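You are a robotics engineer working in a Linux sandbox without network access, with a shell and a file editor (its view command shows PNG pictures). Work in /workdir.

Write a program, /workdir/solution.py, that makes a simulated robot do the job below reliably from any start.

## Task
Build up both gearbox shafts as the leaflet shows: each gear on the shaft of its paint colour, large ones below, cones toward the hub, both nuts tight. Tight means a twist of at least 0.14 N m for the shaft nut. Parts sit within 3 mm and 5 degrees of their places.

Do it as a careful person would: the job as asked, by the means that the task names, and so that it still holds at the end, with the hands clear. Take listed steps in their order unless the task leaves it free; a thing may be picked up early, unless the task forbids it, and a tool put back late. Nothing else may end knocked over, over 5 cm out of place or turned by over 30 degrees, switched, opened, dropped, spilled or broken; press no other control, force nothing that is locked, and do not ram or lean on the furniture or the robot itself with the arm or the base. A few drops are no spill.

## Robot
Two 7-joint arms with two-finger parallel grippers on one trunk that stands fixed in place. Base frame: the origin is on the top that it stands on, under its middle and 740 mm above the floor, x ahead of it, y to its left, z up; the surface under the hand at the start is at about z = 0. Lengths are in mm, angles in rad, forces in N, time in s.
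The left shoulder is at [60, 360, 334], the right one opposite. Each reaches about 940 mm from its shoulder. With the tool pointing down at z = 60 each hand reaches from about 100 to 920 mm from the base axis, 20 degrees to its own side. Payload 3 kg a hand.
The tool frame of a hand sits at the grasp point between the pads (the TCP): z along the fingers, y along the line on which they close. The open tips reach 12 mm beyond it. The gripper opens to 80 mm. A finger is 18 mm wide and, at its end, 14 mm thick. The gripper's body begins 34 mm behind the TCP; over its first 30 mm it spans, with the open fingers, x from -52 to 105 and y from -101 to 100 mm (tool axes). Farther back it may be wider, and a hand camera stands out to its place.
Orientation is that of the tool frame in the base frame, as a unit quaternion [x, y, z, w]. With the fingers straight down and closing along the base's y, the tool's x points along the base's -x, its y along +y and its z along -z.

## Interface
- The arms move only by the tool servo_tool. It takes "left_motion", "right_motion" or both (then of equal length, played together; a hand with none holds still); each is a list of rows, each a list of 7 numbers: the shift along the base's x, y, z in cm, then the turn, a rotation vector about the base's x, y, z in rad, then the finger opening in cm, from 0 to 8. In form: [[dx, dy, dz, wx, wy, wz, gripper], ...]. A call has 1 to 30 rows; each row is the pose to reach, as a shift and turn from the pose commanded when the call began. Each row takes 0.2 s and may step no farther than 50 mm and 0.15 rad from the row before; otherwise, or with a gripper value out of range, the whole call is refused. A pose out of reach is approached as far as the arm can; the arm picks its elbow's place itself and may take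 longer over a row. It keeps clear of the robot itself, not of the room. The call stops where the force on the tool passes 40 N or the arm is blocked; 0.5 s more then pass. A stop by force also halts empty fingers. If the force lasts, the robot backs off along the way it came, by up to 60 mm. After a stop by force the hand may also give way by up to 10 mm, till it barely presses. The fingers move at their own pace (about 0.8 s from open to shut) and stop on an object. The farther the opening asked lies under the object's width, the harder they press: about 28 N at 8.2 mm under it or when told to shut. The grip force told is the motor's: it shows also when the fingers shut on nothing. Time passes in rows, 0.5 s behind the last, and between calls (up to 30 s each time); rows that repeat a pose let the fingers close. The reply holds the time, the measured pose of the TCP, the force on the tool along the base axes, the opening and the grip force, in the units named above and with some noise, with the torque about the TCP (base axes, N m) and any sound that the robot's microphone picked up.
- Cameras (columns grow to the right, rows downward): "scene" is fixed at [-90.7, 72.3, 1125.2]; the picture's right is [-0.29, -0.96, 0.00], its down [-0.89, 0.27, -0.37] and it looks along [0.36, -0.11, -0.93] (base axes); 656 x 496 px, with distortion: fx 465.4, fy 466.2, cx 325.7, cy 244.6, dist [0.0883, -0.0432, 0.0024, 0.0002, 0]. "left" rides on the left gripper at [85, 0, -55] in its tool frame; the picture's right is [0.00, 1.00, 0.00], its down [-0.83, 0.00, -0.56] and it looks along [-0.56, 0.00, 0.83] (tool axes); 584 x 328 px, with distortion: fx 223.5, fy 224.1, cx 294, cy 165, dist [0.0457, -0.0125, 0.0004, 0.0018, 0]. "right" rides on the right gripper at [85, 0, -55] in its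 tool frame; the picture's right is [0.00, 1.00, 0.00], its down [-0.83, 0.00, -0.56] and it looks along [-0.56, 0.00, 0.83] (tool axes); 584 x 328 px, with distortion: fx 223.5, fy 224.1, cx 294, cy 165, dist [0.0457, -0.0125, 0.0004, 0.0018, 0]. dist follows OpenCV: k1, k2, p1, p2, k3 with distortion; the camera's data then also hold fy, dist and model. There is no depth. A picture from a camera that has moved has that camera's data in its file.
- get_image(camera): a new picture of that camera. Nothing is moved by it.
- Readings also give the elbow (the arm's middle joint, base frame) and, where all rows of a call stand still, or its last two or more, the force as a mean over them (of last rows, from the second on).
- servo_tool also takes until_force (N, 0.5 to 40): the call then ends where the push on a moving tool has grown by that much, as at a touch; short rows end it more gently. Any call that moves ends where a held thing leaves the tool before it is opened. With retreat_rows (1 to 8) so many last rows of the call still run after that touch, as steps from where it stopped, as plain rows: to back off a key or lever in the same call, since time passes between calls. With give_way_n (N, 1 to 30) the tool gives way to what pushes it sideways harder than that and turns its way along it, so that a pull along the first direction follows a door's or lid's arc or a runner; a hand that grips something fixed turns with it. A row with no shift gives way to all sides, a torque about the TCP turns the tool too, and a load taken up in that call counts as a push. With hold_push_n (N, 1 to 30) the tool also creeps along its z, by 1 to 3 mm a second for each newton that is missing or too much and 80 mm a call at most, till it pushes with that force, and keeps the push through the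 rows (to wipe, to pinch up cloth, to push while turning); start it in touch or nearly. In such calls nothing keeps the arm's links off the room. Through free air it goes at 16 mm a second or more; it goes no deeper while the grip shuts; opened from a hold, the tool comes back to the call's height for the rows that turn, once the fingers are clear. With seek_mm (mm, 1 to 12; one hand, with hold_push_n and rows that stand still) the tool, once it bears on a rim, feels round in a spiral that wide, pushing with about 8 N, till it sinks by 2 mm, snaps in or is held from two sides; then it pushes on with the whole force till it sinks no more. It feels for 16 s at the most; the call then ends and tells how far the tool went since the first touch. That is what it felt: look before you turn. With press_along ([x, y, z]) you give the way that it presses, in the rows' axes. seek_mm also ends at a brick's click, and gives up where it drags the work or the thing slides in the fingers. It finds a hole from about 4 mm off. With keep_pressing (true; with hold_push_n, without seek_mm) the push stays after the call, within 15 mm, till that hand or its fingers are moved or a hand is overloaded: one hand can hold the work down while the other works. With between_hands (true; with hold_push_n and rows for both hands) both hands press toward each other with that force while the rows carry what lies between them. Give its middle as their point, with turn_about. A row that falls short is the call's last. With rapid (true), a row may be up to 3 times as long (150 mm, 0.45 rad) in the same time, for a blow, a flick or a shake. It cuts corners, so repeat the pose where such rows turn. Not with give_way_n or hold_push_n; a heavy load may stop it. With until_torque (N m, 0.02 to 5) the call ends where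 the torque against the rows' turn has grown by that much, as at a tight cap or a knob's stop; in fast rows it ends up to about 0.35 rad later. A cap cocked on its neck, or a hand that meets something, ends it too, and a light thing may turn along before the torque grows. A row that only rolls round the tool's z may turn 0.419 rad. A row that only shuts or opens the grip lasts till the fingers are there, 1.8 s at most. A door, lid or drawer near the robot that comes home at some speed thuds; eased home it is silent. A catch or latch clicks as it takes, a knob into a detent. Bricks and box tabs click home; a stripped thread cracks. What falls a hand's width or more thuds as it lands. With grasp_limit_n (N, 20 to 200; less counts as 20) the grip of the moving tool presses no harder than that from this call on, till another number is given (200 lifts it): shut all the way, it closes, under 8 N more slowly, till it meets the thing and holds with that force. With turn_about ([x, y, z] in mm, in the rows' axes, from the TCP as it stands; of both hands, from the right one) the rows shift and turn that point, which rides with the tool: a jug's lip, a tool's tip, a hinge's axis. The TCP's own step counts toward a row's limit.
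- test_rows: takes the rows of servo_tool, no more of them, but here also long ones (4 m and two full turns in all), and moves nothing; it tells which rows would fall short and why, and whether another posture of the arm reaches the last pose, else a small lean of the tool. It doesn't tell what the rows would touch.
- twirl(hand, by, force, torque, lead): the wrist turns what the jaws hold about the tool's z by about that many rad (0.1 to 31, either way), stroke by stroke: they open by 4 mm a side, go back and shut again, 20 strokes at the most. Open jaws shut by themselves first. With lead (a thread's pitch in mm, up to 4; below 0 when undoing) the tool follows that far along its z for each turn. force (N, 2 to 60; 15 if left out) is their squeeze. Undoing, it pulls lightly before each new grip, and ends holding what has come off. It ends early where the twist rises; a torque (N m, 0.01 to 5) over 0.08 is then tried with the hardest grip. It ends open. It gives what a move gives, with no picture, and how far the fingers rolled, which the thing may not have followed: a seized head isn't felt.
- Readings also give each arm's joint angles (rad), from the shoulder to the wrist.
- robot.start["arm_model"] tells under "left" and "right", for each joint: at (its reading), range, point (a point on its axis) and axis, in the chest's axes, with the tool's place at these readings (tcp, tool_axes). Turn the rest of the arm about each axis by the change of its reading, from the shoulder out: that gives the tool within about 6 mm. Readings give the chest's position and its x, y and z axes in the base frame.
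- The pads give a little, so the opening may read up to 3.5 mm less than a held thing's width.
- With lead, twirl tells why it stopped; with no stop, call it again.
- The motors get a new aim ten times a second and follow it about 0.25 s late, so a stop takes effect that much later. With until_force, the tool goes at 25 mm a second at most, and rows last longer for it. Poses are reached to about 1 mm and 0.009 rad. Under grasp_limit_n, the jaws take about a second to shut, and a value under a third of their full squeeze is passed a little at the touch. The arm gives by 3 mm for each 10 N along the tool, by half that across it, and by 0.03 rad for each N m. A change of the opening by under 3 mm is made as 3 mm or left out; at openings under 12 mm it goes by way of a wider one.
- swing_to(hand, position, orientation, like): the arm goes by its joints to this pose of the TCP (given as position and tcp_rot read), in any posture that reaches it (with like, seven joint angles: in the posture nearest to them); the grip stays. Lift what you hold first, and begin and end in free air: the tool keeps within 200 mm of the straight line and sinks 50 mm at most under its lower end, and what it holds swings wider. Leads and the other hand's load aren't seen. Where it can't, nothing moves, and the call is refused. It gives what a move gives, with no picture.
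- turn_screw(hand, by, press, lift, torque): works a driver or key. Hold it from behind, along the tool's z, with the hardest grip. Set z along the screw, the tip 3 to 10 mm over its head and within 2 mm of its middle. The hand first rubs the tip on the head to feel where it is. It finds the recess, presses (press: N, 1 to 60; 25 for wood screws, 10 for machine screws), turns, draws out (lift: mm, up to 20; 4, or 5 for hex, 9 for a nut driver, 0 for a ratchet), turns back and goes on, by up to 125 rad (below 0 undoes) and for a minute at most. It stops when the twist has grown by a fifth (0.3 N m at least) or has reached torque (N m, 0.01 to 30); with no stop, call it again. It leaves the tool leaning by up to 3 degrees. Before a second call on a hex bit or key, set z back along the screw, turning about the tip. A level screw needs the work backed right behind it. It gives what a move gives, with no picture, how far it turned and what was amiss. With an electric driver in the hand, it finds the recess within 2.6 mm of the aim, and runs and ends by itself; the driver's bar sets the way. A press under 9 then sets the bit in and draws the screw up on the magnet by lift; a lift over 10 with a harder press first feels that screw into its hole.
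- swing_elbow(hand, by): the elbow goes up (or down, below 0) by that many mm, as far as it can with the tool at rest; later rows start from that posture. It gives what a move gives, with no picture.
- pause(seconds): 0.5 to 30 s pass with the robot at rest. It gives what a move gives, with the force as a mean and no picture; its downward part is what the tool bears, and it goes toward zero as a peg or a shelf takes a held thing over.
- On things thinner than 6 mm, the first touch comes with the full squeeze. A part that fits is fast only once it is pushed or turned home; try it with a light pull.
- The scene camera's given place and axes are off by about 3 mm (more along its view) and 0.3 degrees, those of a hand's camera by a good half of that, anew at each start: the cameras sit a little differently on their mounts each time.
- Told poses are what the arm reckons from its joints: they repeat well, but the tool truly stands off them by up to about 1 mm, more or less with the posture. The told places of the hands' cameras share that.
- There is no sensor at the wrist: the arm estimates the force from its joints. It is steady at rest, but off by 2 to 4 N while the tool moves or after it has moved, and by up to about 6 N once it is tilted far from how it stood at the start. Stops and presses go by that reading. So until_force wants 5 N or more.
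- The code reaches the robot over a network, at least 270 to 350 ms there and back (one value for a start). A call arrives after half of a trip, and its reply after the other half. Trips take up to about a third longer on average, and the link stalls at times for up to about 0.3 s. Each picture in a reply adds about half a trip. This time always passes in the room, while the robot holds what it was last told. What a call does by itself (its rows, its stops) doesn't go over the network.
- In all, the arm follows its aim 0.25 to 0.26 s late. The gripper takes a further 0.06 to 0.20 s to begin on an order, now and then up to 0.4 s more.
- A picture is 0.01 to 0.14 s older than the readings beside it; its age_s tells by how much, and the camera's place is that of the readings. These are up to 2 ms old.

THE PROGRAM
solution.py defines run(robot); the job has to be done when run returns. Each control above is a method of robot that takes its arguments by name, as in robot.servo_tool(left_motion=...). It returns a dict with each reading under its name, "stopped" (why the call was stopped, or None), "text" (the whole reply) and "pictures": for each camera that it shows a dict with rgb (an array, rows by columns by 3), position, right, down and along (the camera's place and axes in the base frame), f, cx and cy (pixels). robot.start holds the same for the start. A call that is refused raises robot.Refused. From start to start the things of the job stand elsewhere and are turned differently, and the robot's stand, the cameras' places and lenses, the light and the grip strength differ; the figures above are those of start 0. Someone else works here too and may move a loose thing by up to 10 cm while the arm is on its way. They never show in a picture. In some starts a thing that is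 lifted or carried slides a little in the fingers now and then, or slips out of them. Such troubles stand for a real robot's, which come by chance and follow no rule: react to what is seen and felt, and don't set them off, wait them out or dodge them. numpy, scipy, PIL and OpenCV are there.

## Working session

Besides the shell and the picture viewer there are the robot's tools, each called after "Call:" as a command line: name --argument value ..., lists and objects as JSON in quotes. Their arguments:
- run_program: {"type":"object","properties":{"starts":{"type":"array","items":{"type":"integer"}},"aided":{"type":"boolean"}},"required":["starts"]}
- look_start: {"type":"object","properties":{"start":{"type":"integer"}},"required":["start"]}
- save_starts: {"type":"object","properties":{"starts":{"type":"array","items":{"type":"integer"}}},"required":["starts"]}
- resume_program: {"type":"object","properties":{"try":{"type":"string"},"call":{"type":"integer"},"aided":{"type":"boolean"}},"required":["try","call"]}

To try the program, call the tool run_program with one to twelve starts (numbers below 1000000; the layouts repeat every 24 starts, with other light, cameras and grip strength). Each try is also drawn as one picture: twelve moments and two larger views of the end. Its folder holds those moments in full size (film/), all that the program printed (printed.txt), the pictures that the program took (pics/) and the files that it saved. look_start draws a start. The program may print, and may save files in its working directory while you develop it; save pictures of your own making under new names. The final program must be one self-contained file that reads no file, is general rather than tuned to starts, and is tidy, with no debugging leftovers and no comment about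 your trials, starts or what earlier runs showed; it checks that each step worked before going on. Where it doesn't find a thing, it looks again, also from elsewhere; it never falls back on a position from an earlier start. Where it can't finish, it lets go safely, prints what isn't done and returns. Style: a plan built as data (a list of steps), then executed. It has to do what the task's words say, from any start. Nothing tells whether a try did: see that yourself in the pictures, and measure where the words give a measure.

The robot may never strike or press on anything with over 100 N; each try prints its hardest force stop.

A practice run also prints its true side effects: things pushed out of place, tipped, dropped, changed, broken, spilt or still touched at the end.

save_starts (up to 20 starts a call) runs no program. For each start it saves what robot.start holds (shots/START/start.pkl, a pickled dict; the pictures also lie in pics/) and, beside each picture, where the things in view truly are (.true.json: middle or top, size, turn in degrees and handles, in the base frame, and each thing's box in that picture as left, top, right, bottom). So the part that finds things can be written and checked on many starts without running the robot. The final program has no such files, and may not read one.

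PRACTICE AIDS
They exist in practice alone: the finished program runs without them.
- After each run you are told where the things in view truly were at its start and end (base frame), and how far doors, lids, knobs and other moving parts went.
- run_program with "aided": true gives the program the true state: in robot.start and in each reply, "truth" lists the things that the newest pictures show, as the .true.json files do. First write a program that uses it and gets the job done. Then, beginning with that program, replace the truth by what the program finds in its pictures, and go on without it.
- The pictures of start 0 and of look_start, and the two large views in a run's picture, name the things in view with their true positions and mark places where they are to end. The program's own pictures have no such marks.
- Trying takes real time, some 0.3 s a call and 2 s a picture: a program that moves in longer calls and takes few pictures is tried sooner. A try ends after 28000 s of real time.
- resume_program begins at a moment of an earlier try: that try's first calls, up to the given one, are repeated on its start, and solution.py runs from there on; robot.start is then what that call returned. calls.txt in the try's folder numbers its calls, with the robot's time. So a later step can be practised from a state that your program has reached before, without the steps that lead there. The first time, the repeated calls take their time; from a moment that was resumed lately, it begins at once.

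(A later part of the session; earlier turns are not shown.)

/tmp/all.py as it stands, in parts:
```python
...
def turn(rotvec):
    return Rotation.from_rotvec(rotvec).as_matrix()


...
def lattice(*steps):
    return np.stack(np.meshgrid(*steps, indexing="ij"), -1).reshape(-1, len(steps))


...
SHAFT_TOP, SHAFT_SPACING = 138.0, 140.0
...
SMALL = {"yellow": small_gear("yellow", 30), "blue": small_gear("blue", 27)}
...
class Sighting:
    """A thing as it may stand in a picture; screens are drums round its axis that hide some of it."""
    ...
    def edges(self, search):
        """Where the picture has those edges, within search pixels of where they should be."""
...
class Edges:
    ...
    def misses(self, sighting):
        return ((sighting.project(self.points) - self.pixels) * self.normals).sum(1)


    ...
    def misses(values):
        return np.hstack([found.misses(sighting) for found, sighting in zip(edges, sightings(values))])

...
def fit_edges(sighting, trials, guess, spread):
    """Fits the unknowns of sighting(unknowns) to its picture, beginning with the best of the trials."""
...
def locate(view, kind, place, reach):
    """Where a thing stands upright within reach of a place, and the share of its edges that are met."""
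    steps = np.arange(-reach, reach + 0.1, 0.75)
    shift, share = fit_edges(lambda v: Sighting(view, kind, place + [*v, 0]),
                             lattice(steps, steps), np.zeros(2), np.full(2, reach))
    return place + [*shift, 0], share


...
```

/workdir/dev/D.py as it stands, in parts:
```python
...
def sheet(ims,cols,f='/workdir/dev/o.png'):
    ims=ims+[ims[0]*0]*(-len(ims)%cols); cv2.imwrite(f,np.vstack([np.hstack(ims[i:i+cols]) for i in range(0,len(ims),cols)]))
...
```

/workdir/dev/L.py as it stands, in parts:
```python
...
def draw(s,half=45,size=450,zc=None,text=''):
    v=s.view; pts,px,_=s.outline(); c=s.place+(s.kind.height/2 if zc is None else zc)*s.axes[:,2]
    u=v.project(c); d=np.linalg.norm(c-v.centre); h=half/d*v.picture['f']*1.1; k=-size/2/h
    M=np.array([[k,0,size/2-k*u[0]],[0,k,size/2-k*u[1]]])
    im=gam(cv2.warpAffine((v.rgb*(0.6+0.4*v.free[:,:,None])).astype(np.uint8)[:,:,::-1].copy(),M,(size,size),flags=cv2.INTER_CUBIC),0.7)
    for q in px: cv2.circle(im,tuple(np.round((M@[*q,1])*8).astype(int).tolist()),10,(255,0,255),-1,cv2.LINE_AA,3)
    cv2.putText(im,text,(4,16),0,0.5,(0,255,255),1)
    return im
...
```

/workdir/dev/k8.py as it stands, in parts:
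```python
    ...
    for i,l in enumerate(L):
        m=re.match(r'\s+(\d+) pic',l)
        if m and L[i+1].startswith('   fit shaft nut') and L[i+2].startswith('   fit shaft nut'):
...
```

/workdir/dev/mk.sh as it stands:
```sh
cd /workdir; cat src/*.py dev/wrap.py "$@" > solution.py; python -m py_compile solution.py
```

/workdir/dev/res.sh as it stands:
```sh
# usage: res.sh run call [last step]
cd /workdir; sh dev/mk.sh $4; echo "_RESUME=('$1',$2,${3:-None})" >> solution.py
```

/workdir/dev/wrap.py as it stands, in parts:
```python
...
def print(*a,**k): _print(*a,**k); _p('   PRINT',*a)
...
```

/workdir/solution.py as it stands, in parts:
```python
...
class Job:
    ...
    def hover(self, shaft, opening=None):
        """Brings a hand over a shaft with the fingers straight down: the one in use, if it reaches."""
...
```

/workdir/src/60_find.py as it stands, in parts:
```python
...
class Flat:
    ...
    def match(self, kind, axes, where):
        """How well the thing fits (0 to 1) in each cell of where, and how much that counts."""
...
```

```bash
cd /workdir; cat > dev/k12.py <<'E'
import glob,re,sys,collections,numpy as np
G=collections.defaultdict(list); Sx=collections.defaultdict(list); cal=[]
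for f in sorted(sum((glob.glob(f'/workdir/runs/{p}*/log.txt') for p in sys.argv[1:]),[])):
    L=open(f).read().split('\n'); step=''; tilt=None; pend=None
    for l in L:
        if l.startswith('##'): step=l[3:]; pend=None
        m=re.match(r'\s+way .* tilt (\d+)',l)
        if m: tilt=int(m[1])
        if l.startswith('   cal'): cal.append(float(l.split()[-1]))
        m=re.match(r'\s+fit (.*?) \[([^\]]*)\] ([\d.]+) \[([^\]]*)\]',l)
        if m:
            if step.startswith('put'):
                if pend is None: pend=float(m[3])
                else: G[m[1]].append((max(pend,float(m[3])),tilt,f[14:-8])); pend=None
            else: Sx[m[1]].append((float(m[3]),float(m[2].split()[2]),f[14:-8]))
for k,v in G.items(): v.sort(); print('gauge',k,len(v),np.median([x[0] for x in v]),[x[:2] for x in v[:4]])
for k,v in Sx.items(): v.sort(); z=np.array([x[1] for x in v]); print('seat',k,len(v),np.median([x[0] for x in v]),[x[0] for x in v[:3]],np.percentile(z,[0,25,75,100]).round(1))
print('cal',min(cal),np.median(cal))
E
python dev/k12.py 049 050 056 057; awk '/^## put a synchro ring on the blue shaft call 246/{f=1} f{print; n++} n>75{exit}' runs/057_start163/log.txt | grep -v " pic \[\|swing_\|^   way [0-9] \|loc " | cut -c1-170 | head -30
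```

```text
gauge bearing 48 0.91 [(0.76, 14), (0.78, 14), (0.79, 14), (0.82, 0)]
gauge large yellow gear 24 0.865 [(0.5, 52), (0.78, 30), (0.79, 15), (0.81, 0)]
gauge large blue gear 24 0.865 [(0.73, 52), (0.81, 14), (0.82, 0), (0.82, 15)]
gauge synchro ring 96 0.78 [(0.55, 52), (0.58, 42), (0.59, 52), (0.6, 52)]
gauge synchro hub 48 0.725 [(0.53, 30), (0.57, 30), (0.58, 30), (0.59, 30)]
gauge small yellow gear 24 0.91 [(0.87, 0), (0.87, 14), (0.88, 0), (0.9, 0)]
gauge small blue gear 25 0.8 [(0.42, 27), (0.69, 0), (0.69, 27), (0.73, 0)]
gauge shaft nut 48 0.85 [(0.56, 30), (0.67, 0), (0.72, 15), (0.74, 0)]
seat large yellow gear 24 0.895 [0.79, 0.83, 0.84] [53.9 54.3 54.8 55.2]
seat large blue gear 24 0.85 [0.79, 0.8, 0.8] [53.7 54.3 54.6 55.1]
seat synchro ring 96 0.77 [0.59, 0.62, 0.63] [71.2 73.8 96.  96.9]
seat synchro hub 48 0.73 [0.62, 0.66, 0.66] [75.5 76.2 77.2 77.8]
seat small yellow gear 24 0.85 [0.8, 0.81, 0.81] [94.9 95.2 95.5 95.7]
seat small blue gear 24 0.64 [0.51, 0.51, 0.53] [93.8 94.2 94.9 95.3]
cal 0.77 0.86
## put a synchro ring on the blue shaft call 246 44
    249  554.3 servo_ l [237.6 817.2 369.1] [-0.6 -0.2  1.5] 79.7   
    253  565.0 servo_ l [129.2 251.4  30.8] [-1.7 -0.6  0.9] 79.7   
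    254  567.5 servo_ l [129.5 251.3  16.6] [-2.5  1.5  0.5] 79.7   
    255  573.5 servo_ l [129.3 150.9  16.6] [-2.5  2.4  3. ] 79.7   
    256  575.0 servo_ l [128.4 151.8  86.4] [-0.8  1.9  0. ] 79.7   
   found 1 [('chro ring', 166, 188)]
   fallen synchro ring 0.98 [165.2  186.45   4.99] [-0.03  0.03  1.  ] [('chro ring', [165.0, 186.0, 4.0], 0, [0.0, 8.0])]
   fallen synchro ring 0.99 [164.89 186.55   4.99] [-0.03  0.03  1.  ] [('chro ring', [165.0, 186.0, 4.0], 0, [0.0, 8.0])]
   fallen synchro ring 0.0 [268.85 -91.46   5.55] [-0.03 -0.06  1.  ] []
    269  605.4 servo_ r [ 237.7 -815.3  368. ] [ 0.   0.2 -1.9] 63.2   
   way 43 right 63 yaw 150 tilt 0 [ 1.38  0.47 -0.    2.19  0.    0.47 -1.24] 
   found 1 [('chro ring', 168, 186)]
    273  616.8 servo_ r [165.1 185.4  16. ] [-0.3 -1.3 -1.6] 63.2   
    274  618.3 servo_ r [165.3 185.9  13.5] [-0.2 -1.1 -1.6] 63.2   
    275  620.3 servo_ r [165.3 185.7  13.2] [-0.4 -1.2 -1.8] 46.5   
    276  622.0 servo_ r [164.7 186.1  68.9] [-0.3 -3.5  0.2] 46.5   
   way 24 right 61 yaw 61 tilt 0 [ 1.06  0.15 -0.    2.35 -0.    0.63 -0.  ] 
   fit synchro ring [ 0.33  0.41 -0.45  0.    0.  ] 0.78 [309.23  91.39 157.26] [('chro ring', [309.0, 91.0, 162.0], 1, [157.0, 166.0]), ('nchro hub', [310.0, 90.0, 88.0]
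   fit synchro ring [-0.  0. -0.  0.  0.] 0.53 [309.43  90.91 157.71] [('chro ring', [309.0, 91.0, 162.0], 1, [157.0, 166.0]), ('nchro hub', [310.0, 90.0, 88.0], 0, [77.0
    280  629.1 servo_ r [309.4  90.  156.7] [ 0.1 -1.6 -1.3] 46.5   
    281  634.4 servo_ r [310.   89.9 113.5] [ 0.  -0.8 -0.3] 46.5   
    282  635.9 servo_ r [309.9  89.8 113.7] [ 1.  -1.1  0.1] 62.6   
    283  637.3 servo_ r [310.   89.1 168.5] [ 0.4 -2.8 -1.4] 62.6   
## seat that synchro ring call 283 52
    284  638.5 servo_ r [310.1  91.  167.9] [ 0.2 -2.3 -0.5] 62.6   
   fit synchro ring [-0.27 -0.04 95.56 -0.01  0.01] 0.77 [309.64  90.33  95.55] [('chro ring', [310.0, 90.0, 99.0], 0, [95.0, 103.0]), ('nchro hub', [310.0, 90.0, 88.0], 
## put a small yellow gear on the yellow shaft call 285 52
    286  641.4 servo_ r [310.1  90.9 167.9] [-0.1 -2.2 -0.9] 75.6   
   way 185 right 75 yaw 105 tilt 0 [ 0.97  0.05  0.    2.9   0.    0.18 -0.86] 
```

```bash
cd /workdir/dev; cat > k13.py <<'E'
from k3 import *
import re
cases=[]
for run in sorted(sum((glob.glob(f'/workdir/runs/{p}*') for p in ('049','050','056','057')),[])):
    step='';n=None
    for l in open(run+'/log.txt'):
        if l.startswith('##'): step=l[3:]
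        m=re.match(r'\s+(\d+) pic',l)
        if m: n=int(m[1])
        m=re.match(r'\s+fit small blue gear \[([^\]]*)\] ([\d.]+) \[([^\]]*)\]',l)
        if m and (step.startswith('seat') or float(m[2])<0.43 and 'start165' in run): cases.append((float(m[2]),run,n,np.array(m[3].split(),float),step.startswith('seat')))
cases.sort(key=lambda c:c[0]); pickle.dump(cases,open('/tmp/sb.pkl','wb'))
ims=[]
for sh,run,n,pl,seat in [cases[1]]+[c for c in cases if c[4]][:2]+cases[-1:]:
    v=PV(run,n); s=Sighting(v,SMALL['blue'],pl,np.eye(3),[(0,11.5,-pl[2],SHAFT_TOP-17-pl[2]),(0,8.5,0,SHAFT_TOP-pl[2])] if seat else ())
    ims.append(draw(s,32,400,24,f'{run[-3:]} {sh}'))
    print(run[-3:],[round(float(((np.abs(e.misses(s))<0.8)&(e.weights>0))[np.abs(np.hypot(*e.points[:,:2].T)-r)<0.01].mean()),2) for e in [s.edges(1.5)] for r,_ in s.kind.rims])
sheet(ims,2)
E
python k13.py; cd ..; grep -l "seat that small" runs/0[3-5]*/log.txt | while read f; do awk -v f=$f '/^##/{s=$0} s~/seat that small/ && /way .* tilt (5[5-9]|6[0-5]) /{print f, s}' $f; done | head
```

```text
165 [0.42, 0.44, 0.21]
143 [0.18, 0.76, nan]
165 [0.19, 0.71, nan]
167 [0.45, 0.81, 0.26]
runs/048_start83/log.txt ## seat that small yellow gear call 291 2/workdir/dev/k13.py:17: RuntimeWarning: Mean of empty slice.
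  print(run[-3:],[round(float(((np.abs(e.misses(s))<0.8)&(e.weights>0))[np.abs(np.hypot(*e.points[:,:2].T)-r)<0.01].mean()),2) for e in [s.edges(1.5)] for r,_ in s.kind.rims])
numpy/_core/_methods.py:144: RuntimeWarning: invalid value encountered in scalar divide
  ret = ret.dtype.type(ret / rcount)
```

View /workdir/dev/o.png

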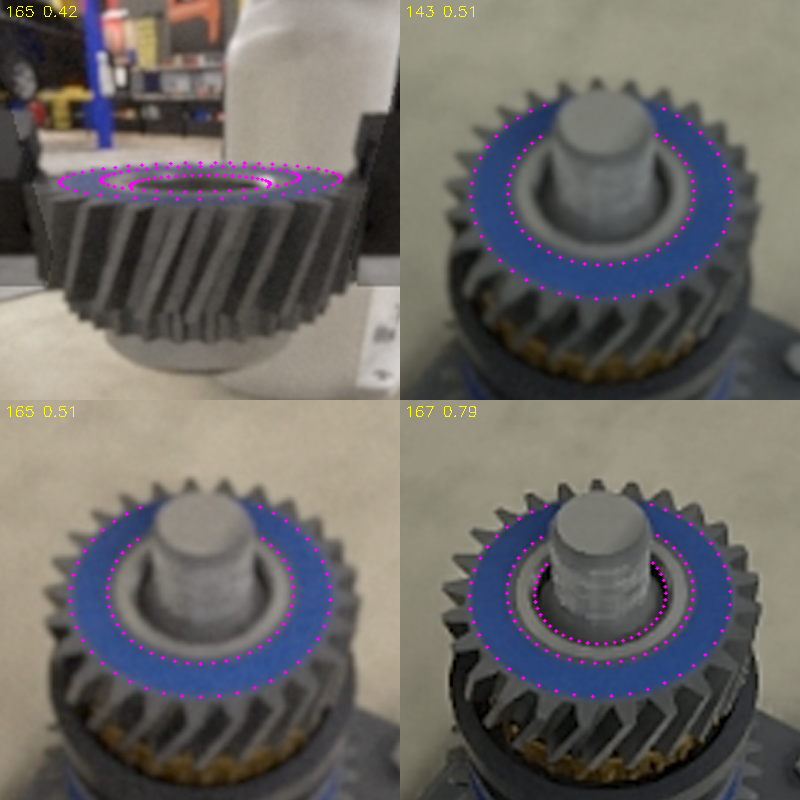

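```bash
cd /workdir/dev; cat > k14.py <<'E'
from k3 import *
import re
cases=[c for c in pickle.load(open('/tmp/sb.pkl','rb')) if c[4]]
VS=[(PV(run,n),pl) for _,run,n,pl,_ in cases]
kind=SMALL['blue']
for r in (14.5,14.8,15.1,15.4,15.9,None):
    kind.rims=[(22.2,27.5),(11.3,26.5)]+([(r,27.5)] if r else [])
    R=[]
    for view,pl in VS:
        t=[t for t in view.picture['truth'] if t['name']=='small blue marked gear'][0]; place=np.array([*pl[:2],0]); seat=95
        def sighting(values):
            screens = [(0, 11.5, -values[2], SHAFT_TOP - 17 - values[2]), (0, 8.5, 0, SHAFT_TOP - values[2])]
            return Sighting(view, kind, place + values[:3], turn([*values[3:], 0]), screens)
        v,sh=fit_edges(sighting, lattice([0], [0], np.arange(seat - 4, SHAFT_TOP, 1.0), [0], [0]), np.array([0, 0, seat, 0, 0]), np.array([0.5, 0.5, 30, 0.03, 0.03]))
        R.append((sh,v[2]))
    R=np.array(R); print(r,np.percentile(R[:,0],[0,10,50]).round(2),np.percentile(R[:,1],[0,50,100]).round(1))
E
python k14.py
```

```text
14.5 [0.73 0.76 0.83] [94.3 95.5 95.9]
14.8 [0.74 0.81 0.84] [93.8 94.8 95.2]
15.1 [0.74 0.75 0.89] [93.2 94.2 95.1]
15.4 [0.52 0.58 0.73] [93.  94.2 95.1]
15.9 [0.49 0.54 0.65] [93.4 94.5 95.5]
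None [0.66 0.71 0.78] [93.6 94.7 95.5]
```

```bash
cd /workdir/dev; cat > k15.py <<'E'
from k3 import *
import re
G=[];Lc=[]
for run in sorted(sum((glob.glob(f'/workdir/runs/{p}*') for p in ('049','050','056','057')),[])):
    step='';n=None;done=set()
    for l in open(run+'/log.txt'):
        if l.startswith('##'): step=l[3:]
        m=re.match(r'\s+(\d+) pic',l)
        if m: n=int(m[1])
        m=re.match(r'\s+(fit|loc) small blue gear (?:\[[^\]]*\] )?([\d.]+) \[([^\]]*)\]',l)
        if m and step.startswith('put a small blue') and n not in done:
            done.add(n); (G if m[1]=='fit' else Lc).append((PV(run,n),np.array(m[3].split(),float)))
kind=SMALL['blue']
for r in (15.9,14.6):
    kind.rims=[(r,27.5),(22.2,27.5),(11.3,26.5)]
    for name,C in (('gauge',G),('locate',Lc)):
        R=[]
        for view,pl in C:
            t=[t for t in view.picture['truth'] if t['name']=='small blue marked gear']
            if name=='gauge': v,sh=fit_edges(lambda v:Sighting(view,kind,pl+v[:3],turn([*v[3:],0])),[np.zeros(5)],np.zeros(5),np.array([.5,.5,.5,.01,.01])); p=pl+v[:3]
            else: p,sh=locate(view,kind,pl,4.5)
            R.append((sh,np.linalg.norm(p[:2]-t[0]['centre'][:2]) if t else np.nan))
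        R=np.array(R); print(r,name,len(R),np.percentile(R[:,0],[0,10,50]).round(2),np.nanpercentile(R[:,1],[50,90,100]).round(2))
E
python k15.py
```

```text
15.9 gauge 25 [0.34 0.64 0.79] [0.71 1.11 2.04]
15.9 locate 26 [0.44 0.5  0.64] [0.75 1.19 1.62]
14.6 gauge 25 [0.35 0.77 0.91] [0.63 1.58 2.18]
14.6 locate 26 [0.45 0.81 0.93] [0.8  1.39 2.63]
```

```bash
cd /workdir/dev; sed -i 's/for r in (15.9,14.6):/for r in ((14.8,),(15.0,),(14.5,15.9)):/; s/kind.rims=\[(r,27.5),/kind.rims=[*[(x,27.5) for x in r],/' k15.py; python k15.py; sed -i 's/for r in (14.5,14.8,15.1,15.4,15.9,None):/for r in ((14.5,15.9),):/; s/(\[(r,27.5)\] if r else \[\])/[(x,27.5) for x in r]/' k14.py; python k14.py
```

```text
(14.8,) gauge 25 [0.38 0.72 0.91] [0.93 1.8  2.36]
(14.8,) locate 26 [0.47 0.83 0.93] [0.8  1.4  2.36]
(15.0,) gauge 25 [0.33 0.73 0.88] [0.92 1.78 2.55]
(15.0,) locate 26 [0.47 0.81 0.94] [0.76 1.39 2.06]
(14.5, 15.9) gauge 25 [0.39 0.64 0.83] [0.78 1.15 1.93]
(14.5, 15.9) locate 26 [0.51 0.6  0.72] [0.81 1.23 1.62]
(14.5, 15.9) [0.48 0.57 0.74] [94.  95.1 95.7]
```

```bash
cd /workdir; grep "^## seat that small blue" runs/057_start166/log.txt; cat > dev/x5.py <<'E'
Job.seen_height=lambda self,shaft,kind,seat: (self.hover(shaft),np.inf)[1]
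E
n=$(grep "^## seat that small blue" runs/057_start166/log.txt | awk '{print $(NF-1)}'); sh dev/res.sh 057_start166 $n 27 dev/x5.py; tail -2 solution.py; echo $n
```

```text
## seat that small blue gear call 304 52
Job.seen_height=lambda self,shaft,kind,seat: (self.hover(shaft),np.inf)[1]
_RESUME=('057_start166',304,27)
304
```

Call:
resume_program --try "057_start166" --call 304 --aided true

```text
start 166: the program ran to its end; ended at 641 s after 12 calls; force stops 0; side effects: none; picture: runs/058_start166/film.png
truly, at the start (base frame, mm): ball bearing middle [153.0, -119.0, 7.0], turned -103.0 degrees; large yellow marked gear middle [498.0, 135.0, 14.0], turned -179.0 degrees; brass synchro ring middle [461.0, 234.0, 4.0], turned 165.0 degrees; synchro hub middle [389.0, 138.0, 11.0], turned -159.0 degrees; small yellow marked gear middle [213.0, -405.0, 14.0], turned -10.0 degrees; ball bearing middle [166.0, -543.0, 7.0], turned 49.0 degrees; large blue marked gear middle [184.0, -220.0, 14.0], turned 112.0 degrees; brass synchro ring middle [373.0, -343.0, 4.0], turned -101.0 degrees; synchro hub middle [422.0, -538.0, 11.0], turned 66.0 degrees; brass synchro ring middle [250.0, -600.0, 4.0], turned -58.0 degrees; small blue marked gear middle [423.0, -41.0, 14.0], turned -179.0 degrees; shaft nut middle [441.0, 39.0, 7.0], turned -93.0 degrees; shaft nut middle [466.0, -404.0, 7.0], turned -151.0 degrees; leaflet middle [584.0, -147.0, 133.0], turned -93.0 degrees
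truly, at the end (base frame, mm): ball bearing middle [310.0, -70.0, 47.0], turned -105.0 degrees; large yellow marked gear middle [310.0, -70.0, 68.0], turned -164.0 degrees; brass synchro ring middle [310.0, -70.0, 77.0], turned -179.0 degrees; synchro hub middle [310.0, -70.0, 88.0], turned -143.0 degrees; brass synchro ring middle [310.0, -210.0, 99.0], turned 56.0 degrees; small yellow marked gear middle [310.0, -70.0, 109.0], turned 54.0 degrees; ball bearing middle [310.0, -210.0, 47.0], turned 138.0 degrees; large blue marked gear middle [310.0, -210.0, 68.0], turned -166.0 degrees; brass synchro ring middle [310.0, -70.0, 99.0], turned -36.0 degrees; synchro hub middle [310.0, -210.0, 88.0], turned 127.0 degrees; small blue marked gear middle [310.0, -209.0, 109.0], turned -110.0 degrees; shaft nut middle [441.0, 39.0, 7.0], turned -93.0 degrees; shaft nut middle [466.0, -404.0, 7.0], turned -151.0 degrees; leaflet middle [584.0, -147.0, 133.0], turned -93.0 degrees
Both shafts are built up and both nuts are tight.
```

```bash
cd /workdir; cat runs/058_start166/log.txt | cut -c1-170
```

```text
## seat that small blue gear call 304 1
    305  619.7 servo_ l [ 310.1 -210.   168. ] [-0.3 -1.6 -2.6] 69.7   
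    306  621.3 servo_ l [ 310.2 -210.   168.1] [-0.4 -1.5 -2.7] 28.5   
    307  624.1 swing_ l [ 437.1 -280.9  272.7] [-1.3  0.4 -3.1] 28.5   
    308  626.3 swing_ l [ 315.7 -211.4  176.4] [-1.2 -0.1 -1.4] 28.5   
   way 22 left 51 yaw -15 tilt 60 [0.88 1.   0.11 1.04 0.56 1.94 0.68] 
    309  627.3 servo_ l [ 315.6 -211.5  176.6] [-1.  -0.2 -1.1] 28.5   
    310  629.6 servo_ l [ 315.5 -211.3  141.1] [-1.1 -1.1  0.1] 28.5   
    311  631.6 servo_ l [ 316.3 -212.6  137. ] [-0.4 -1.1  9.7] 28.5   
    312  633.2 servo_ l [ 316.6 -212.7  137. ] [-0.1 -1.1 17.7] 28.5   
    313  634.6 servo_ l [ 316.9 -213.3  136.9] [-2.1 -0.5 19.3] 28.5   
    314  636.0 servo_ l [ 316.6 -213.9  136.8] [-0.2 -1.2 25.1] 28.5   
    315  637.4 servo_ l [ 315.9 -211.3  176.7] [-1.6 -3.1 -0.6] 28.5   
   PRINT Both shafts are built up and both nuts are tight.
    316  640.6 swing_ l [254.5 -30.7 350.4] [ 0.2 -0.7 -0.9] 28.5   
```

```bash
cd /workdir; cat src/*.py > solution.py; python -m py_compile solution.py; wc -l solution.py; md5sum solution.py; echo "file/truth/debug use:"; grep -nE "open\(|pickle|truth|imwrite|np\.load|np\.save|time\.sleep|_D\b|TODO" solution.py; echo "prints:"; grep -n "print(" solution.py | cut -c1-150; echo "comments:"; grep -n "#" solution.py | grep -v -- "-----" | sed 's/.*#/#/' | cut -c1-130; sed -n '/- the plan/,$p' solution.py
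```

```text
1762 solution.py
5823936219d20eba5b1c7ddd5342657a  solution.py
file/truth/debug use:
prints:
1595:                print(f"Trying again: {trouble}.")
1748:        print(f"Trying again: {trouble}.")
1758:            print(f"Stopped: {trouble}. Not done:", *(words for words, *_ in steps[number:]), sep="\n- ")
1761:        print("Both shafts are built up and both nuts are tight.")
comments:
# of the finger tips when the tool is tilted, in the tool frame
# Red, green and blue of a face and of a wall, as shares of the bench top's colour.
# inner radius, outer radius, foot, top, material
# radius and height of the circles that show as edges
# radius, foot and top of the walls that show as edges
# how low the finger tips go to grip it
# those two for the thing on its head, unless both its ends are alike
# kind and seat of what is on it
# its place as each arm reckons it
# Capsules (link, start, end, radius) from the right arm's foot, with all joints at zero; the left is its mirror image.
# Capsules in the tool frame: palm, body, wrist handle, camera with its stalk.
# Small spheres on the outer face of the box that sits on the hand, opposite the camera.
# The camera mast between the arms, in the base frame.
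# how far a load may be tilted on its way, if it cannot be kept level
# between an arm and the things on the bench
# the part to grip, and the same with that end up which the hand comes from
# a dark part shows on the plate by its edges alone
# Survey poses: bearing from the arm's foot (degrees, outward), distance and tilt (degrees).
# degrees between the fingers and the camera's line of sight
# Poses for a close look: turn from the arm's bearing, and height.
# of the finger tips, beyond the TCP
# from the TCP to the middle of a finger, when fully open
# how far a shaft may come in between the fingers
# how much wider than a part the fingers open
# ---- finding out where things are
# ---- picking up
# a finger would stick in a narrow bore
# ---- fitting
# What goes on each shaft, from below: the kinds for the two shafts, the height of their seat,
# the height to which the hand brings them, and what takes them the rest of the way.
# ---------------------------------------------------------------- the plan

# What goes on each shaft, from below: the kinds for the two shafts, the height of their seat,
# the height to which the hand brings them, and what takes them the rest of the way.
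BUILD_ORDER = [
    (BEARING, BEARING, 40, 122, Job.seat),
    (LARGE["yellow"], LARGE["blue"], 54, 56, Job.seat),
    (RING, RING, 73, 75, Job.seat),
    (HUB, HUB, 77, 79, Job.seat),
    (RING, RING, 95, 100, Job.seat),
    (SMALL["yellow"], SMALL["blue"], 95, 97, Job.seat),
    (NUT, NUT, 123, 128, Job.tighten)]


def plan():
    """The steps of the job, each as (words, method of Job, arguments)."""
    steps = [("survey the bench", Job.survey, ())]
    steps += [(f"measure the shafts with the {hand} hand", Job.measure_shafts, (hand,)) for hand in HANDS]
    for *kinds, seat, release, finish in BUILD_ORDER:
        for kind, colour in zip(kinds, SHAFTS):
            steps += [(f"put a {kind.name} on the {colour} shaft", Job.put_on, (kind, colour, release)),
                      (f"{finish.__name__} that {kind.name}", finish, (colour, seat))]
    return steps


def carry_out(job, action, arguments):
    """Does a step; each step checks its own result, and gets a second chance if that is amiss."""
    try:
        action(job, *arguments)
    except Trouble as trouble:
        print(f"Trying again: {trouble}.")
        action(job, *arguments)


def run(robot):
    job, steps = Job(robot), plan()
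    for number, (_, action, arguments) in enumerate(steps):
        try:
            carry_out(job, action, arguments)
        except Exception as trouble:
            print(f"Stopped: {trouble}. Not done:", *(words for words, *_ in steps[number:]), sep="\n- ")
            break
    else:
        print("Both shafts are built up and both nuts are tight.")
    job.withdraw()
```

Call:
run_program --starts '[240,241,242,243,244,245]' --aided false

```text
start 240: the program ran to its end; ended at 1108 s after 417 calls; force stops 0; side effects: none; picture: runs/059_start240/film.png
truly, at the start (base frame, mm): ball bearing middle [132.0, 10.0, 7.0], turned 157.0 degrees; large yellow marked gear middle [381.0, 264.0, 14.0], turned 29.0 degrees; brass synchro ring middle [268.0, 225.0, 4.0], turned 156.0 degrees; synchro hub middle [594.0, 287.0, 11.0], turned -64.0 degrees; brass synchro ring middle [524.0, 33.0, 4.0], turned 161.0 degrees; small yellow marked gear middle [239.0, -451.0, 14.0], turned -46.0 degrees; ball bearing middle [553.0, -340.0, 7.0], turned -122.0 degrees; large blue marked gear middle [404.0, -253.0, 14.0], turned 43.0 degrees; brass synchro ring middle [259.0, -3.0, 4.0], turned -120.0 degrees; synchro hub middle [296.0, -249.0, 11.0], turned 114.0 degrees; brass synchro ring middle [142.0, -260.0, 4.0], turned -113.0 degrees; small blue marked gear middle [155.0, 248.0, 14.0], turned -137.0 degrees; shaft nut middle [509.0, -39.0, 7.0], turned -142.0 degrees; shaft nut middle [208.0, -89.0, 7.0], turned -22.0 degrees; leaflet middle [677.0, -20.0, 133.0], turned -88.0 degrees
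truly, at the end (base frame, mm): ball bearing middle [360.0, -60.0, 47.0], turned 5.0 degrees; large yellow marked gear middle [360.0, 80.0, 68.0], turned 2.0 degrees; synchro hub middle [360.0, 80.0, 88.0], turned -47.0 degrees; small yellow marked gear middle [360.0, 80.0, 109.0], turned 40.0 degrees; large blue marked gear middle [360.0, -60.0, 68.0], turned 31.0 degrees; brass synchro ring middle [360.0, 80.0, 99.0], turned 104.0 degrees; synchro hub middle [360.0, -60.0, 88.0], turned 126.0 degrees; brass synchro ring middle [360.0, -60.0, 99.0], turned -158.0 degrees; small blue marked gear middle [360.0, -60.0, 109.0], turned -116.0 degrees; shaft nut middle [360.0, -60.0, 130.0], turned -66.0 degrees; shaft nut middle [360.0, 80.0, 130.0], turned 46.0 degrees; camshaft bearing cap middle [280.0, 975.0, 9.0], turned -90.0 degrees; camshaft middle [420.0, 949.0, 36.0], turned -90.0 degrees; camshaft bearing cap middle [280.0, 1035.0, 9.0], turned -90.0 degrees
Trying again: stopped (right hand): the held thing left the tool.
Trying again: stopped (right hand): the held thing left the tool.
Both shafts are built up and both nuts are tight.

start 241: the program ran to its end; ended at 1223 s after 441 calls; force stops 0; side effects: none; picture: runs/059_start241/film.png
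truly, at the start (base frame, mm): ball bearing middle [258.0, 352.0, 7.0], turned 162.0 degrees; large yellow marked gear middle [343.0, 127.0, 14.0], turned -5.0 degrees; brass synchro ring middle [587.0, 218.0, 4.0], turned 27.0 degrees; synchro hub middle [300.0, 271.0, 11.0], turned 98.0 degrees; brass synchro ring middle [493.0, 280.0, 4.0], turned -13.0 degrees; small yellow marked gear middle [315.0, -473.0, 14.0], turned -63.0 degrees; ball bearing middle [460.0, -79.0, 7.0], turned 88.0 degrees; large blue marked gear middle [213.0, -197.0, 14.0], turned -59.0 degrees; brass synchro ring middle [437.0, -300.0, 4.0], turned -178.0 degrees; synchro hub middle [235.0, -328.0, 11.0], turned 55.0 degrees; brass synchro ring middle [546.0, -415.0, 4.0], turned 92.0 degrees; small blue marked gear middle [163.0, 31.0, 14.0], turned -17.0 degrees; shaft nut middle [101.0, 197.0, 7.0], turned -154.0 degrees; shaft nut middle [333.0, -369.0, 7.0], turned -32.0 degrees; leaflet middle [642.0, -98.0, 133.0], turned -87.0 degrees
truly, at the end (base frame, mm): ball bearing middle [360.0, -160.0, 47.0], turned 45.0 degrees; large yellow marked gear middle [360.0, -20.0, 68.0], turned 32.0 degrees; brass synchro ring middle [360.0, -160.0, 99.0], turned 27.0 degrees; synchro hub middle [360.0, -20.0, 88.0], turned 62.0 degrees; small yellow marked gear middle [360.0, -20.0, 109.0], turned 15.0 degrees; large blue marked gear middle [360.0, -160.0, 68.0], turned -43.0 degrees; synchro hub middle [360.0, -160.0, 88.0], turned 25.0 degrees; brass synchro ring middle [359.0, -20.0, 99.0], turned 96.0 degrees; small blue marked gear middle [360.0, -160.0, 109.0], turned -149.0 degrees; shaft nut middle [360.0, -20.0, 130.0], turned 138.0 degrees; shaft nut middle [360.0, -160.0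, 130.0], turned 3.0 degrees; camshaft bearing cap middle [280.0, 875.0, 9.0], turned -90.0 degrees; camshaft bearing cap middle [280.0, 935.0, 9.0], turned -90.0 degrees; camshaft middle [420.0, 849.0, 36.0], turned -90.0 degrees; leaflet middle [642.0, -98.0, 133.0], turned -87.0 degrees
Trying again: the synchro ring has slipped out of the fingers.
Trying again: the small blue gear has slipped out of the fingers.
Trying again: the shaft nut has slipped out of the fingers.
Both shafts are built up and both nuts are tight.

start 242: the program ran to its end; ended at 1298 s after 487 calls; force stops 0; side effects: none; picture: runs/059_start242/film.png
truly, at the start (base frame, mm): ball bearing middle [288.0, 110.0, 7.0], turned 113.0 degrees; large yellow marked gear middle [474.0, 184.0, 14.0], turned 81.0 degrees; synchro hub middle [495.0, 51.0, 11.0], turned 92.0 degrees; brass synchro ring middle [174.0, 272.0, 4.0], turned -149.0 degrees; small yellow marked gear middle [498.0, -157.0, 14.0], turned 26.0 degrees; ball bearing middle [217.0, -191.0, 7.0], turned 18.0 degrees; large blue marked gear middle [189.0, -353.0, 14.0], turned 121.0 degrees; brass synchro ring middle [188.0, -32.0, 4.0], turned 53.0 degrees; synchro hub middle [304.0, -339.0, 11.0], turned -159.0 degrees; brass synchro ring middle [174.0, -499.0, 4.0], turned 105.0 degrees; small blue marked gear middle [612.0, 221.0, 14.0], turned -93.0 degrees; shaft nut middle [336.0, 383.0, 7.0], turned 37.0 degrees; shaft nut middle [430.0, -276.0, 7.0], turned -70.0 degrees; leaflet middle [696.0, -101.0, 133.0], turned -89.0 degrees
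truly, at the end (base frame, mm): large yellow marked gear middle [360.0, -20.0, 68.0], turned 105.0 degrees; synchro hub middle [360.0, -20.0, 88.0], turned 161.0 degrees; brass synchro ring middle [360.0, -161.0, 99.0], turned -179.0 degrees; small yellow marked gear middle [360.0, -20.0, 109.0], turned -75.0 degrees; ball bearing middle [360.0, -160.0, 47.0], turned 69.0 degrees; large blue marked gear middle [360.0, -160.0, 68.0], turned 95.0 degrees; synchro hub middle [360.0, -160.0, 88.0], turned -110.0 degrees; brass synchro ring middle [360.0, -20.0, 99.0], turned -161.0 degrees; small blue marked gear middle [360.0, -160.0, 109.0], turned -108.0 degrees; shaft nut middle [360.0, -20.0, 130.0], turned -22.0 degrees; shaft nut middle [360.0, -160.0, 130.0], turned 28.0 degrees
Trying again: stopped (right hand): the held thing left the tool.
Both shafts are built up and both nuts are tight.

start 243: the program ran to its end; ended at 1076 s after 386 calls; force stops 0; side effects: none; picture: runs/059_start243/film.png
truly, at the start (base frame, mm): ball bearing middle [200.0, 56.0, 7.0], turned 1.0 degrees; large yellow marked gear middle [328.0, 216.0, 14.0], turned -101.0 degrees; brass synchro ring middle [297.0, 466.0, 4.0], turned -145.0 degrees; synchro hub middle [477.0, 89.0, 11.0], turned 177.0 degrees; brass synchro ring middle [430.0, 209.0, 4.0], turned -140.0 degrees; small yellow marked gear middle [494.0, -366.0, 14.0], turned 157.0 degrees; ball bearing middle [474.0, -207.0, 7.0], turned 130.0 degrees; large blue marked gear middle [372.0, -468.0, 14.0], turned 23.0 degrees; brass synchro ring middle [331.0, -281.0, 4.0], turned -70.0 degrees; synchro hub middle [484.0, -7.0, 11.0], turned -113.0 degrees; brass synchro ring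 middle [172.0, -448.0, 4.0], turned 25.0 degrees; small blue marked gear middle [446.0, 328.0, 14.0], turned 164.0 degrees; shaft nut middle [174.0, 170.0, 7.0], turned 163.0 degrees; shaft nut middle [253.0, -299.0, 7.0], turned -166.0 degrees; leaflet middle [673.0, -49.0, 133.0], turned -94.0 degrees
truly, at the end (base frame, mm): large yellow marked gear middle [360.0, 80.0, 68.0], turned 159.0 degrees; brass synchro ring middle [360.0, 80.0, 99.0], turned 142.0 degrees; synchro hub middle [360.0, 80.0, 88.0], turned -76.0 degrees; small yellow marked gear middle [360.0, 80.0, 109.0], turned 168.0 degrees; large blue marked gear middle [360.0, -60.0, 68.0], turned 90.0 degrees; synchro hub middle [360.0, -60.0, 88.0], turned 142.0 degrees; brass synchro ring middle [360.0, -60.0, 99.0], turned 70.0 degrees; small blue marked gear middle [360.0, -60.0, 109.0], turned 155.0 degrees; shaft nut middle [360.0, 80.0, 130.0], turned 86.0 degrees; shaft nut middle [360.0, -60.0, 130.0], turned 64.0 degrees
Both shafts are built up and both nuts are tight.

start 244: the program ran to its end; ended at 1053 s after 372 calls; force stops 0; side effects: none; picture: runs/059_start244/film.png
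truly, at the start (base frame, mm): ball bearing middle [572.0, 326.0, 7.0], turned 166.0 degrees; large yellow marked gear middle [324.0, 401.0, 14.0], turned 15.0 degrees; brass synchro ring middle [305.0, 251.0, 4.0], turned 89.0 degrees; synchro hub middle [491.0, 318.0, 11.0], turned 85.0 degrees; brass synchro ring middle [228.0, 84.0, 4.0], turned 53.0 degrees; small yellow marked gear middle [94.0, -192.0, 14.0], turned -110.0 degrees; ball bearing middle [476.0, -83.0, 7.0], turned 34.0 degrees; large blue marked gear middle [389.0, -191.0, 14.0], turned 127.0 degrees; brass synchro ring middle [182.0, -24.0, 4.0], turned 137.0 degrees; synchro hub middle [272.0, -255.0, 11.0], turned 134.0 degrees; brass synchro ring middle [155.0, -108.0, 4.0], turned 13.0 degrees; small blue marked gear middle [103.0, 222.0, 14.0], turned -40.0 degrees; shaft nut middle [376.0, 243.0, 7.0], turned 176.0 degrees; shaft nut middle [489.0, -177.0, 7.0], turned 39.0 degrees; leaflet middle [639.0, 25.0, 133.0], turned -92.0 degrees
truly, at the end (base frame, mm): large yellow marked gear middle [310.0, 130.0, 68.0], turned -57.0 degrees; synchro hub middle [310.0, 130.0, 88.0], turned 87.0 degrees; brass synchro ring middle [310.0, -10.0, 99.0], turned 108.0 degrees; small yellow marked gear middle [310.0, 130.0, 109.0], turned -122.0 degrees; large blue marked gear middle [310.0, -10.0, 68.0], turned 106.0 degrees; synchro hub middle [309.0, -10.0, 88.0], turned 159.0 degrees; small blue marked gear middle [310.0, -10.0, 109.0], turned -21.0 degrees; shaft nut middle [310.0, -10.0, 130.0], turned -145.0 degrees; shaft nut middle [310.0, 130.0, 130.0], turned 74.0 degrees
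Both shafts are built up and both nuts are tight.

start 245: the program ran to its end; ended at 1249 s after 478 calls; force stops 0; side effects: none; picture: runs/059_start245/film.png
truly, at the start (base frame, mm): ball bearing middle [512.0, 203.0, 7.0], turned 17.0 degrees; large yellow marked gear middle [158.0, 63.0, 14.0], turned -41.0 degrees; brass synchro ring middle [491.0, 55.0, 4.0], turned 116.0 degrees; synchro hub middle [360.0, 287.0, 11.0], turned 104.0 degrees; brass synchro ring middle [310.0, 146.0, 4.0], turned 95.0 degrees; small yellow marked gear middle [517.0, -361.0, 14.0], turned -77.0 degrees; ball bearing middle [483.0, -250.0, 7.0], turned 26.0 degrees; large blue marked gear middle [314.0, -224.0, 14.0], turned 137.0 degrees; brass synchro ring middle [161.0, -46.0, 4.0], turned 81.0 degrees; synchro hub middle [420.0, -338.0, 11.0], turned 24.0 degrees; brass synchro ring middle [180.0, -167.0, 4.0], turned -31.0 degrees; small blue marked gear middle [411.0, 175.0, 14.0], turned 15.0 degrees; shaft nut middle [280.0, 24.0, 7.0], turned -113.0 degrees; shaft nut middle [488.0, -33.0, 7.0], turned -89.0 degrees; leaflet middle [687.0, -8.0, 133.0], turned -93.0 degrees
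truly, at the end (base frame, mm): large yellow marked gear middle [360.0, 30.0, 68.0], turned -64.0 degrees; brass synchro ring middle [360.0, 30.0, 99.0], turned -156.0 degrees; synchro hub middle [360.0, -110.0, 88.0], turned 43.0 degrees; brass synchro ring middle [360.0, -109.0, 99.0], turned 142.0 degrees; small yellow marked gear middle [360.0, 30.0, 109.0], turned -70.0 degrees; ball bearing middle [360.0, -110.0, 47.0], turned 158.0 degrees; large blue marked gear middle [360.0, -110.0, 68.0], turned -26.0 degrees; synchro hub middle [360.0, 30.0, 88.0], turned 45.0 degrees; small blue marked gear middle [360.0, -110.0, 109.0], turned 28.0 degrees; shaft nut middle [360.0, -110.0, 130.0], turned 78.0 degrees; shaft nut middle [360.0, 30.0, 130.0], turned 144.0 degrees
Trying again: stopped (left hand): the held thing left the tool.
Trying again: stopped (left hand): the held thing left the tool.
Trying again: stopped (right hand): the held thing left the tool.
Both shafts are built up and both nuts are tight.
```

```bash
cd /workdir; ls runs/059_start242 runs/059_start242/film | tr '\n' ' '; echo; grep -i twirl runs/059_start242/calls.txt | cut -c1-260; tail -3 runs/059_start242/calls.txt | cut -c1-200; cat > dev/k16.py <<'E'
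import sys,glob,cv2,numpy as np
ims=[]
for r in sorted(glob.glob(f'/workdir/runs/{sys.argv[1]}*')):
    f=cv2.imread(r+'/film.png')[600:1000]; cv2.putText(f,r[-3:],(5,25),0,0.9,(0,255,255),2); ims.append(cv2.resize(f,None,fx=.7,fy=.7,interpolation=cv2.INTER_AREA))
cv2.imwrite('/workdir/dev/o.png',np.vstack([np.hstack(ims[i:i+2]) for i in range(0,len(ims),2)]))
E
python dev/k16.py 059
```

```text
runs/059_start242: calls.txt film film.png pics printed.txt solution.py  runs/059_start242/film: 00_0s.png 01_38s.png 02_92s.png 03_134s.png 04_197s.png 05_274s.png 06_386s.png 07_533s.png 08_738s.png 09_932s.png 10_1093s.png 11_1298s.png 
388 862.0 s twirl
395 932.0 s twirl
402 965.6 s twirl
471 1188.4 s twirl
478 1259.1 s twirl
485 1292.7 s twirl
485 1292.7 s twirl
486 1293.9 s servo_tool
487 1297.4 s swing_to
```

View /workdir/dev/o.png

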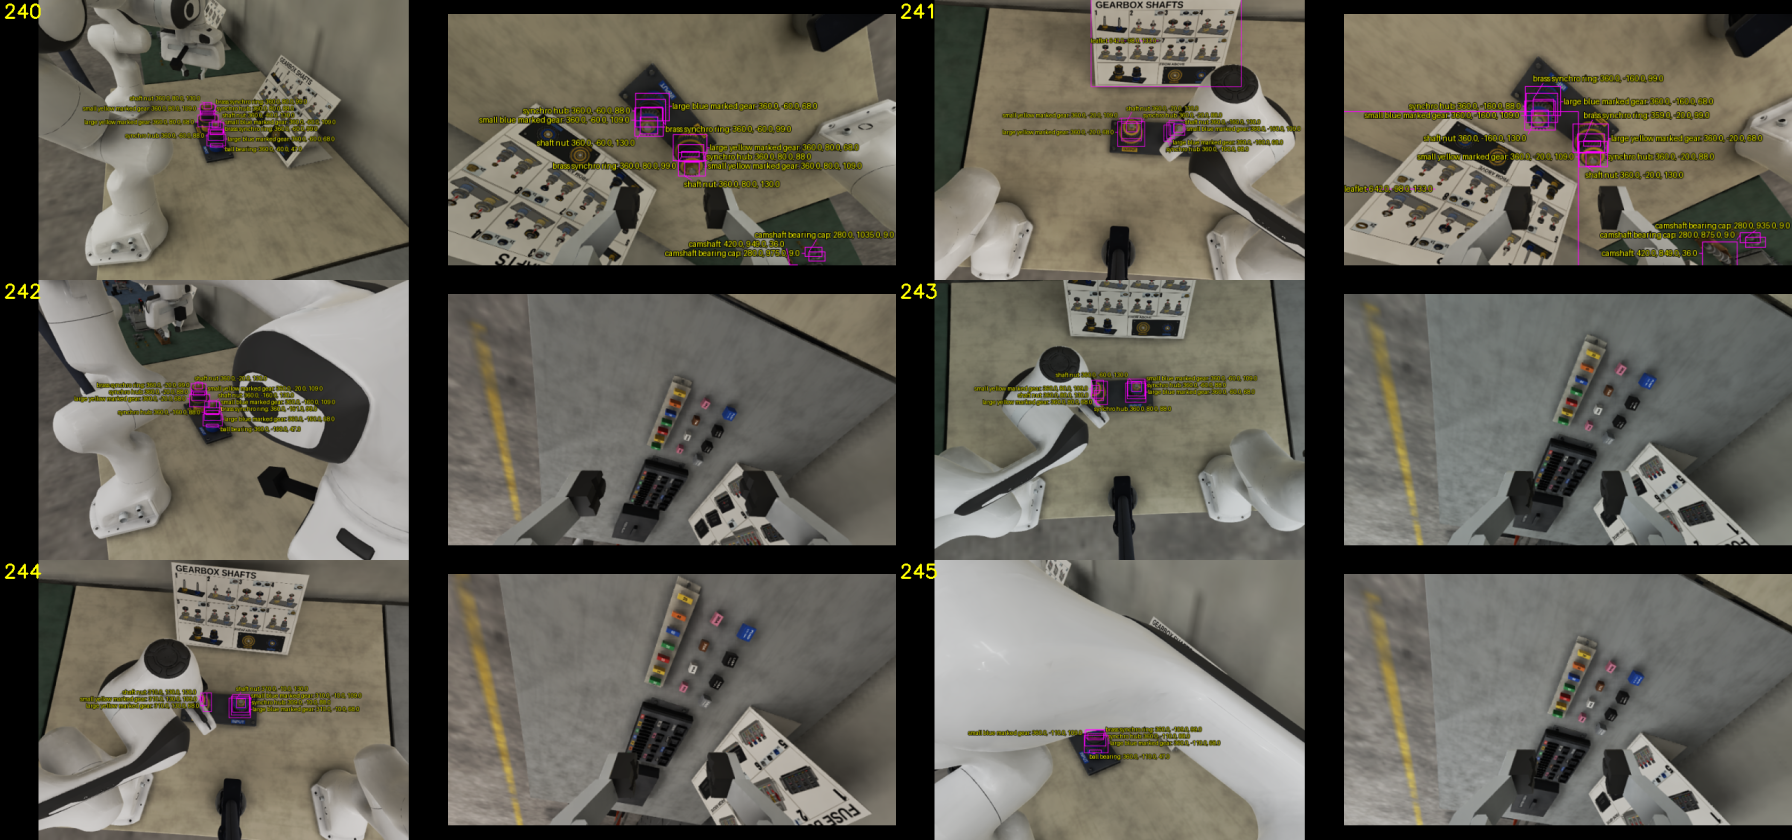

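```bash
cd /workdir; cat runs/0[3-5]*/log.txt | grep " twirl " | sed -E 's/.*\] [-0-9.]+ ?//' | sed 's/ *$//' | sort | uniq -c; awk '{c=substr($4,1,2); if(c=="ge")c="P"; else if(c=="sw")c="w"; else if(c=="se")c="s"; else c="T"; printf "%s",c; if(NR%100==0) print " " NR}' runs/059_start242/calls.txt; echo; ls runs/059_start242/pics | grep png | tail -42 | tr '\n' ' '
```

```text
    169 
     98 the twist at the wrist rose to the torque asked for
wPwwPwPwPwPwPwwwPwPwPwPwwwPwPwPwPwPwPwPwwwPwPwPwPwPwwwwPwPwPwPwPwPwPwPwPwPwwwwPwPwPwPwPwPwPwPwPwPswP 100
sssswwPssssswwssssssswwswwwPsssswwPssssswwsssssssswPsssswwPsssssPwwswPsssswwPsssswwsPwwwwPsssswwPsss 200
ssPswwssssssswwwwPsssswwPsssssPwwswwPsssswwPsssssPwwswPsssswwPsssswsPswwPsssswPsssswwsPwwswwPsssswwP 300
sssswwsPwwswPsssswwPsssssPwwswPsssswwPsssssPwwswPsssswsswPwPwPwPwPwswPsssswPssssswsssssTssssssTsssss 400
sTswwswssssswPwPwPwPwPwPwPwPwPwPwssssswPwPwPwPwPwwwPsssswwPsssswwsssssTssssssTssssssTsw
283_left.png 289_left.png 295_right.png 302_right.png 309_right.png 314_right.png 320_right.png 328_right.png 335_left.png 342_left.png 351_left.png 356_right.png 364_right.png 370_right.png 375_left.png 382_left.png 389_left.png 394_right.png 404_right.png 406_right.png 408_right.png 410_right.png 412_right.png 416_left.png 423_left.png 464_right.png 466_right.png 468_right.png 470_right.png 472_right.png 474_right.png 476_right.png 478_right.png 480_right.png 483_right.png 491_right.png 493_right.png 495_right.png 497_right.png 499_right.png 504_left.png 511_left.png 
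```

```bash
cd /workdir/runs/059_start242/pics; python - <<'E'
import cv2,numpy as np
ims=[cv2.putText(cv2.imread(f'{n}_right.png'),str(n),(5,22),0,0.8,(0,255,255),2) for n in (406,408,466,476,493,495)]
cv2.imwrite('/workdir/dev/o.png',np.vstack([np.hstack(ims[i:i+2]) for i in (0,2,4)]))
E
```

```text
(no output)
```

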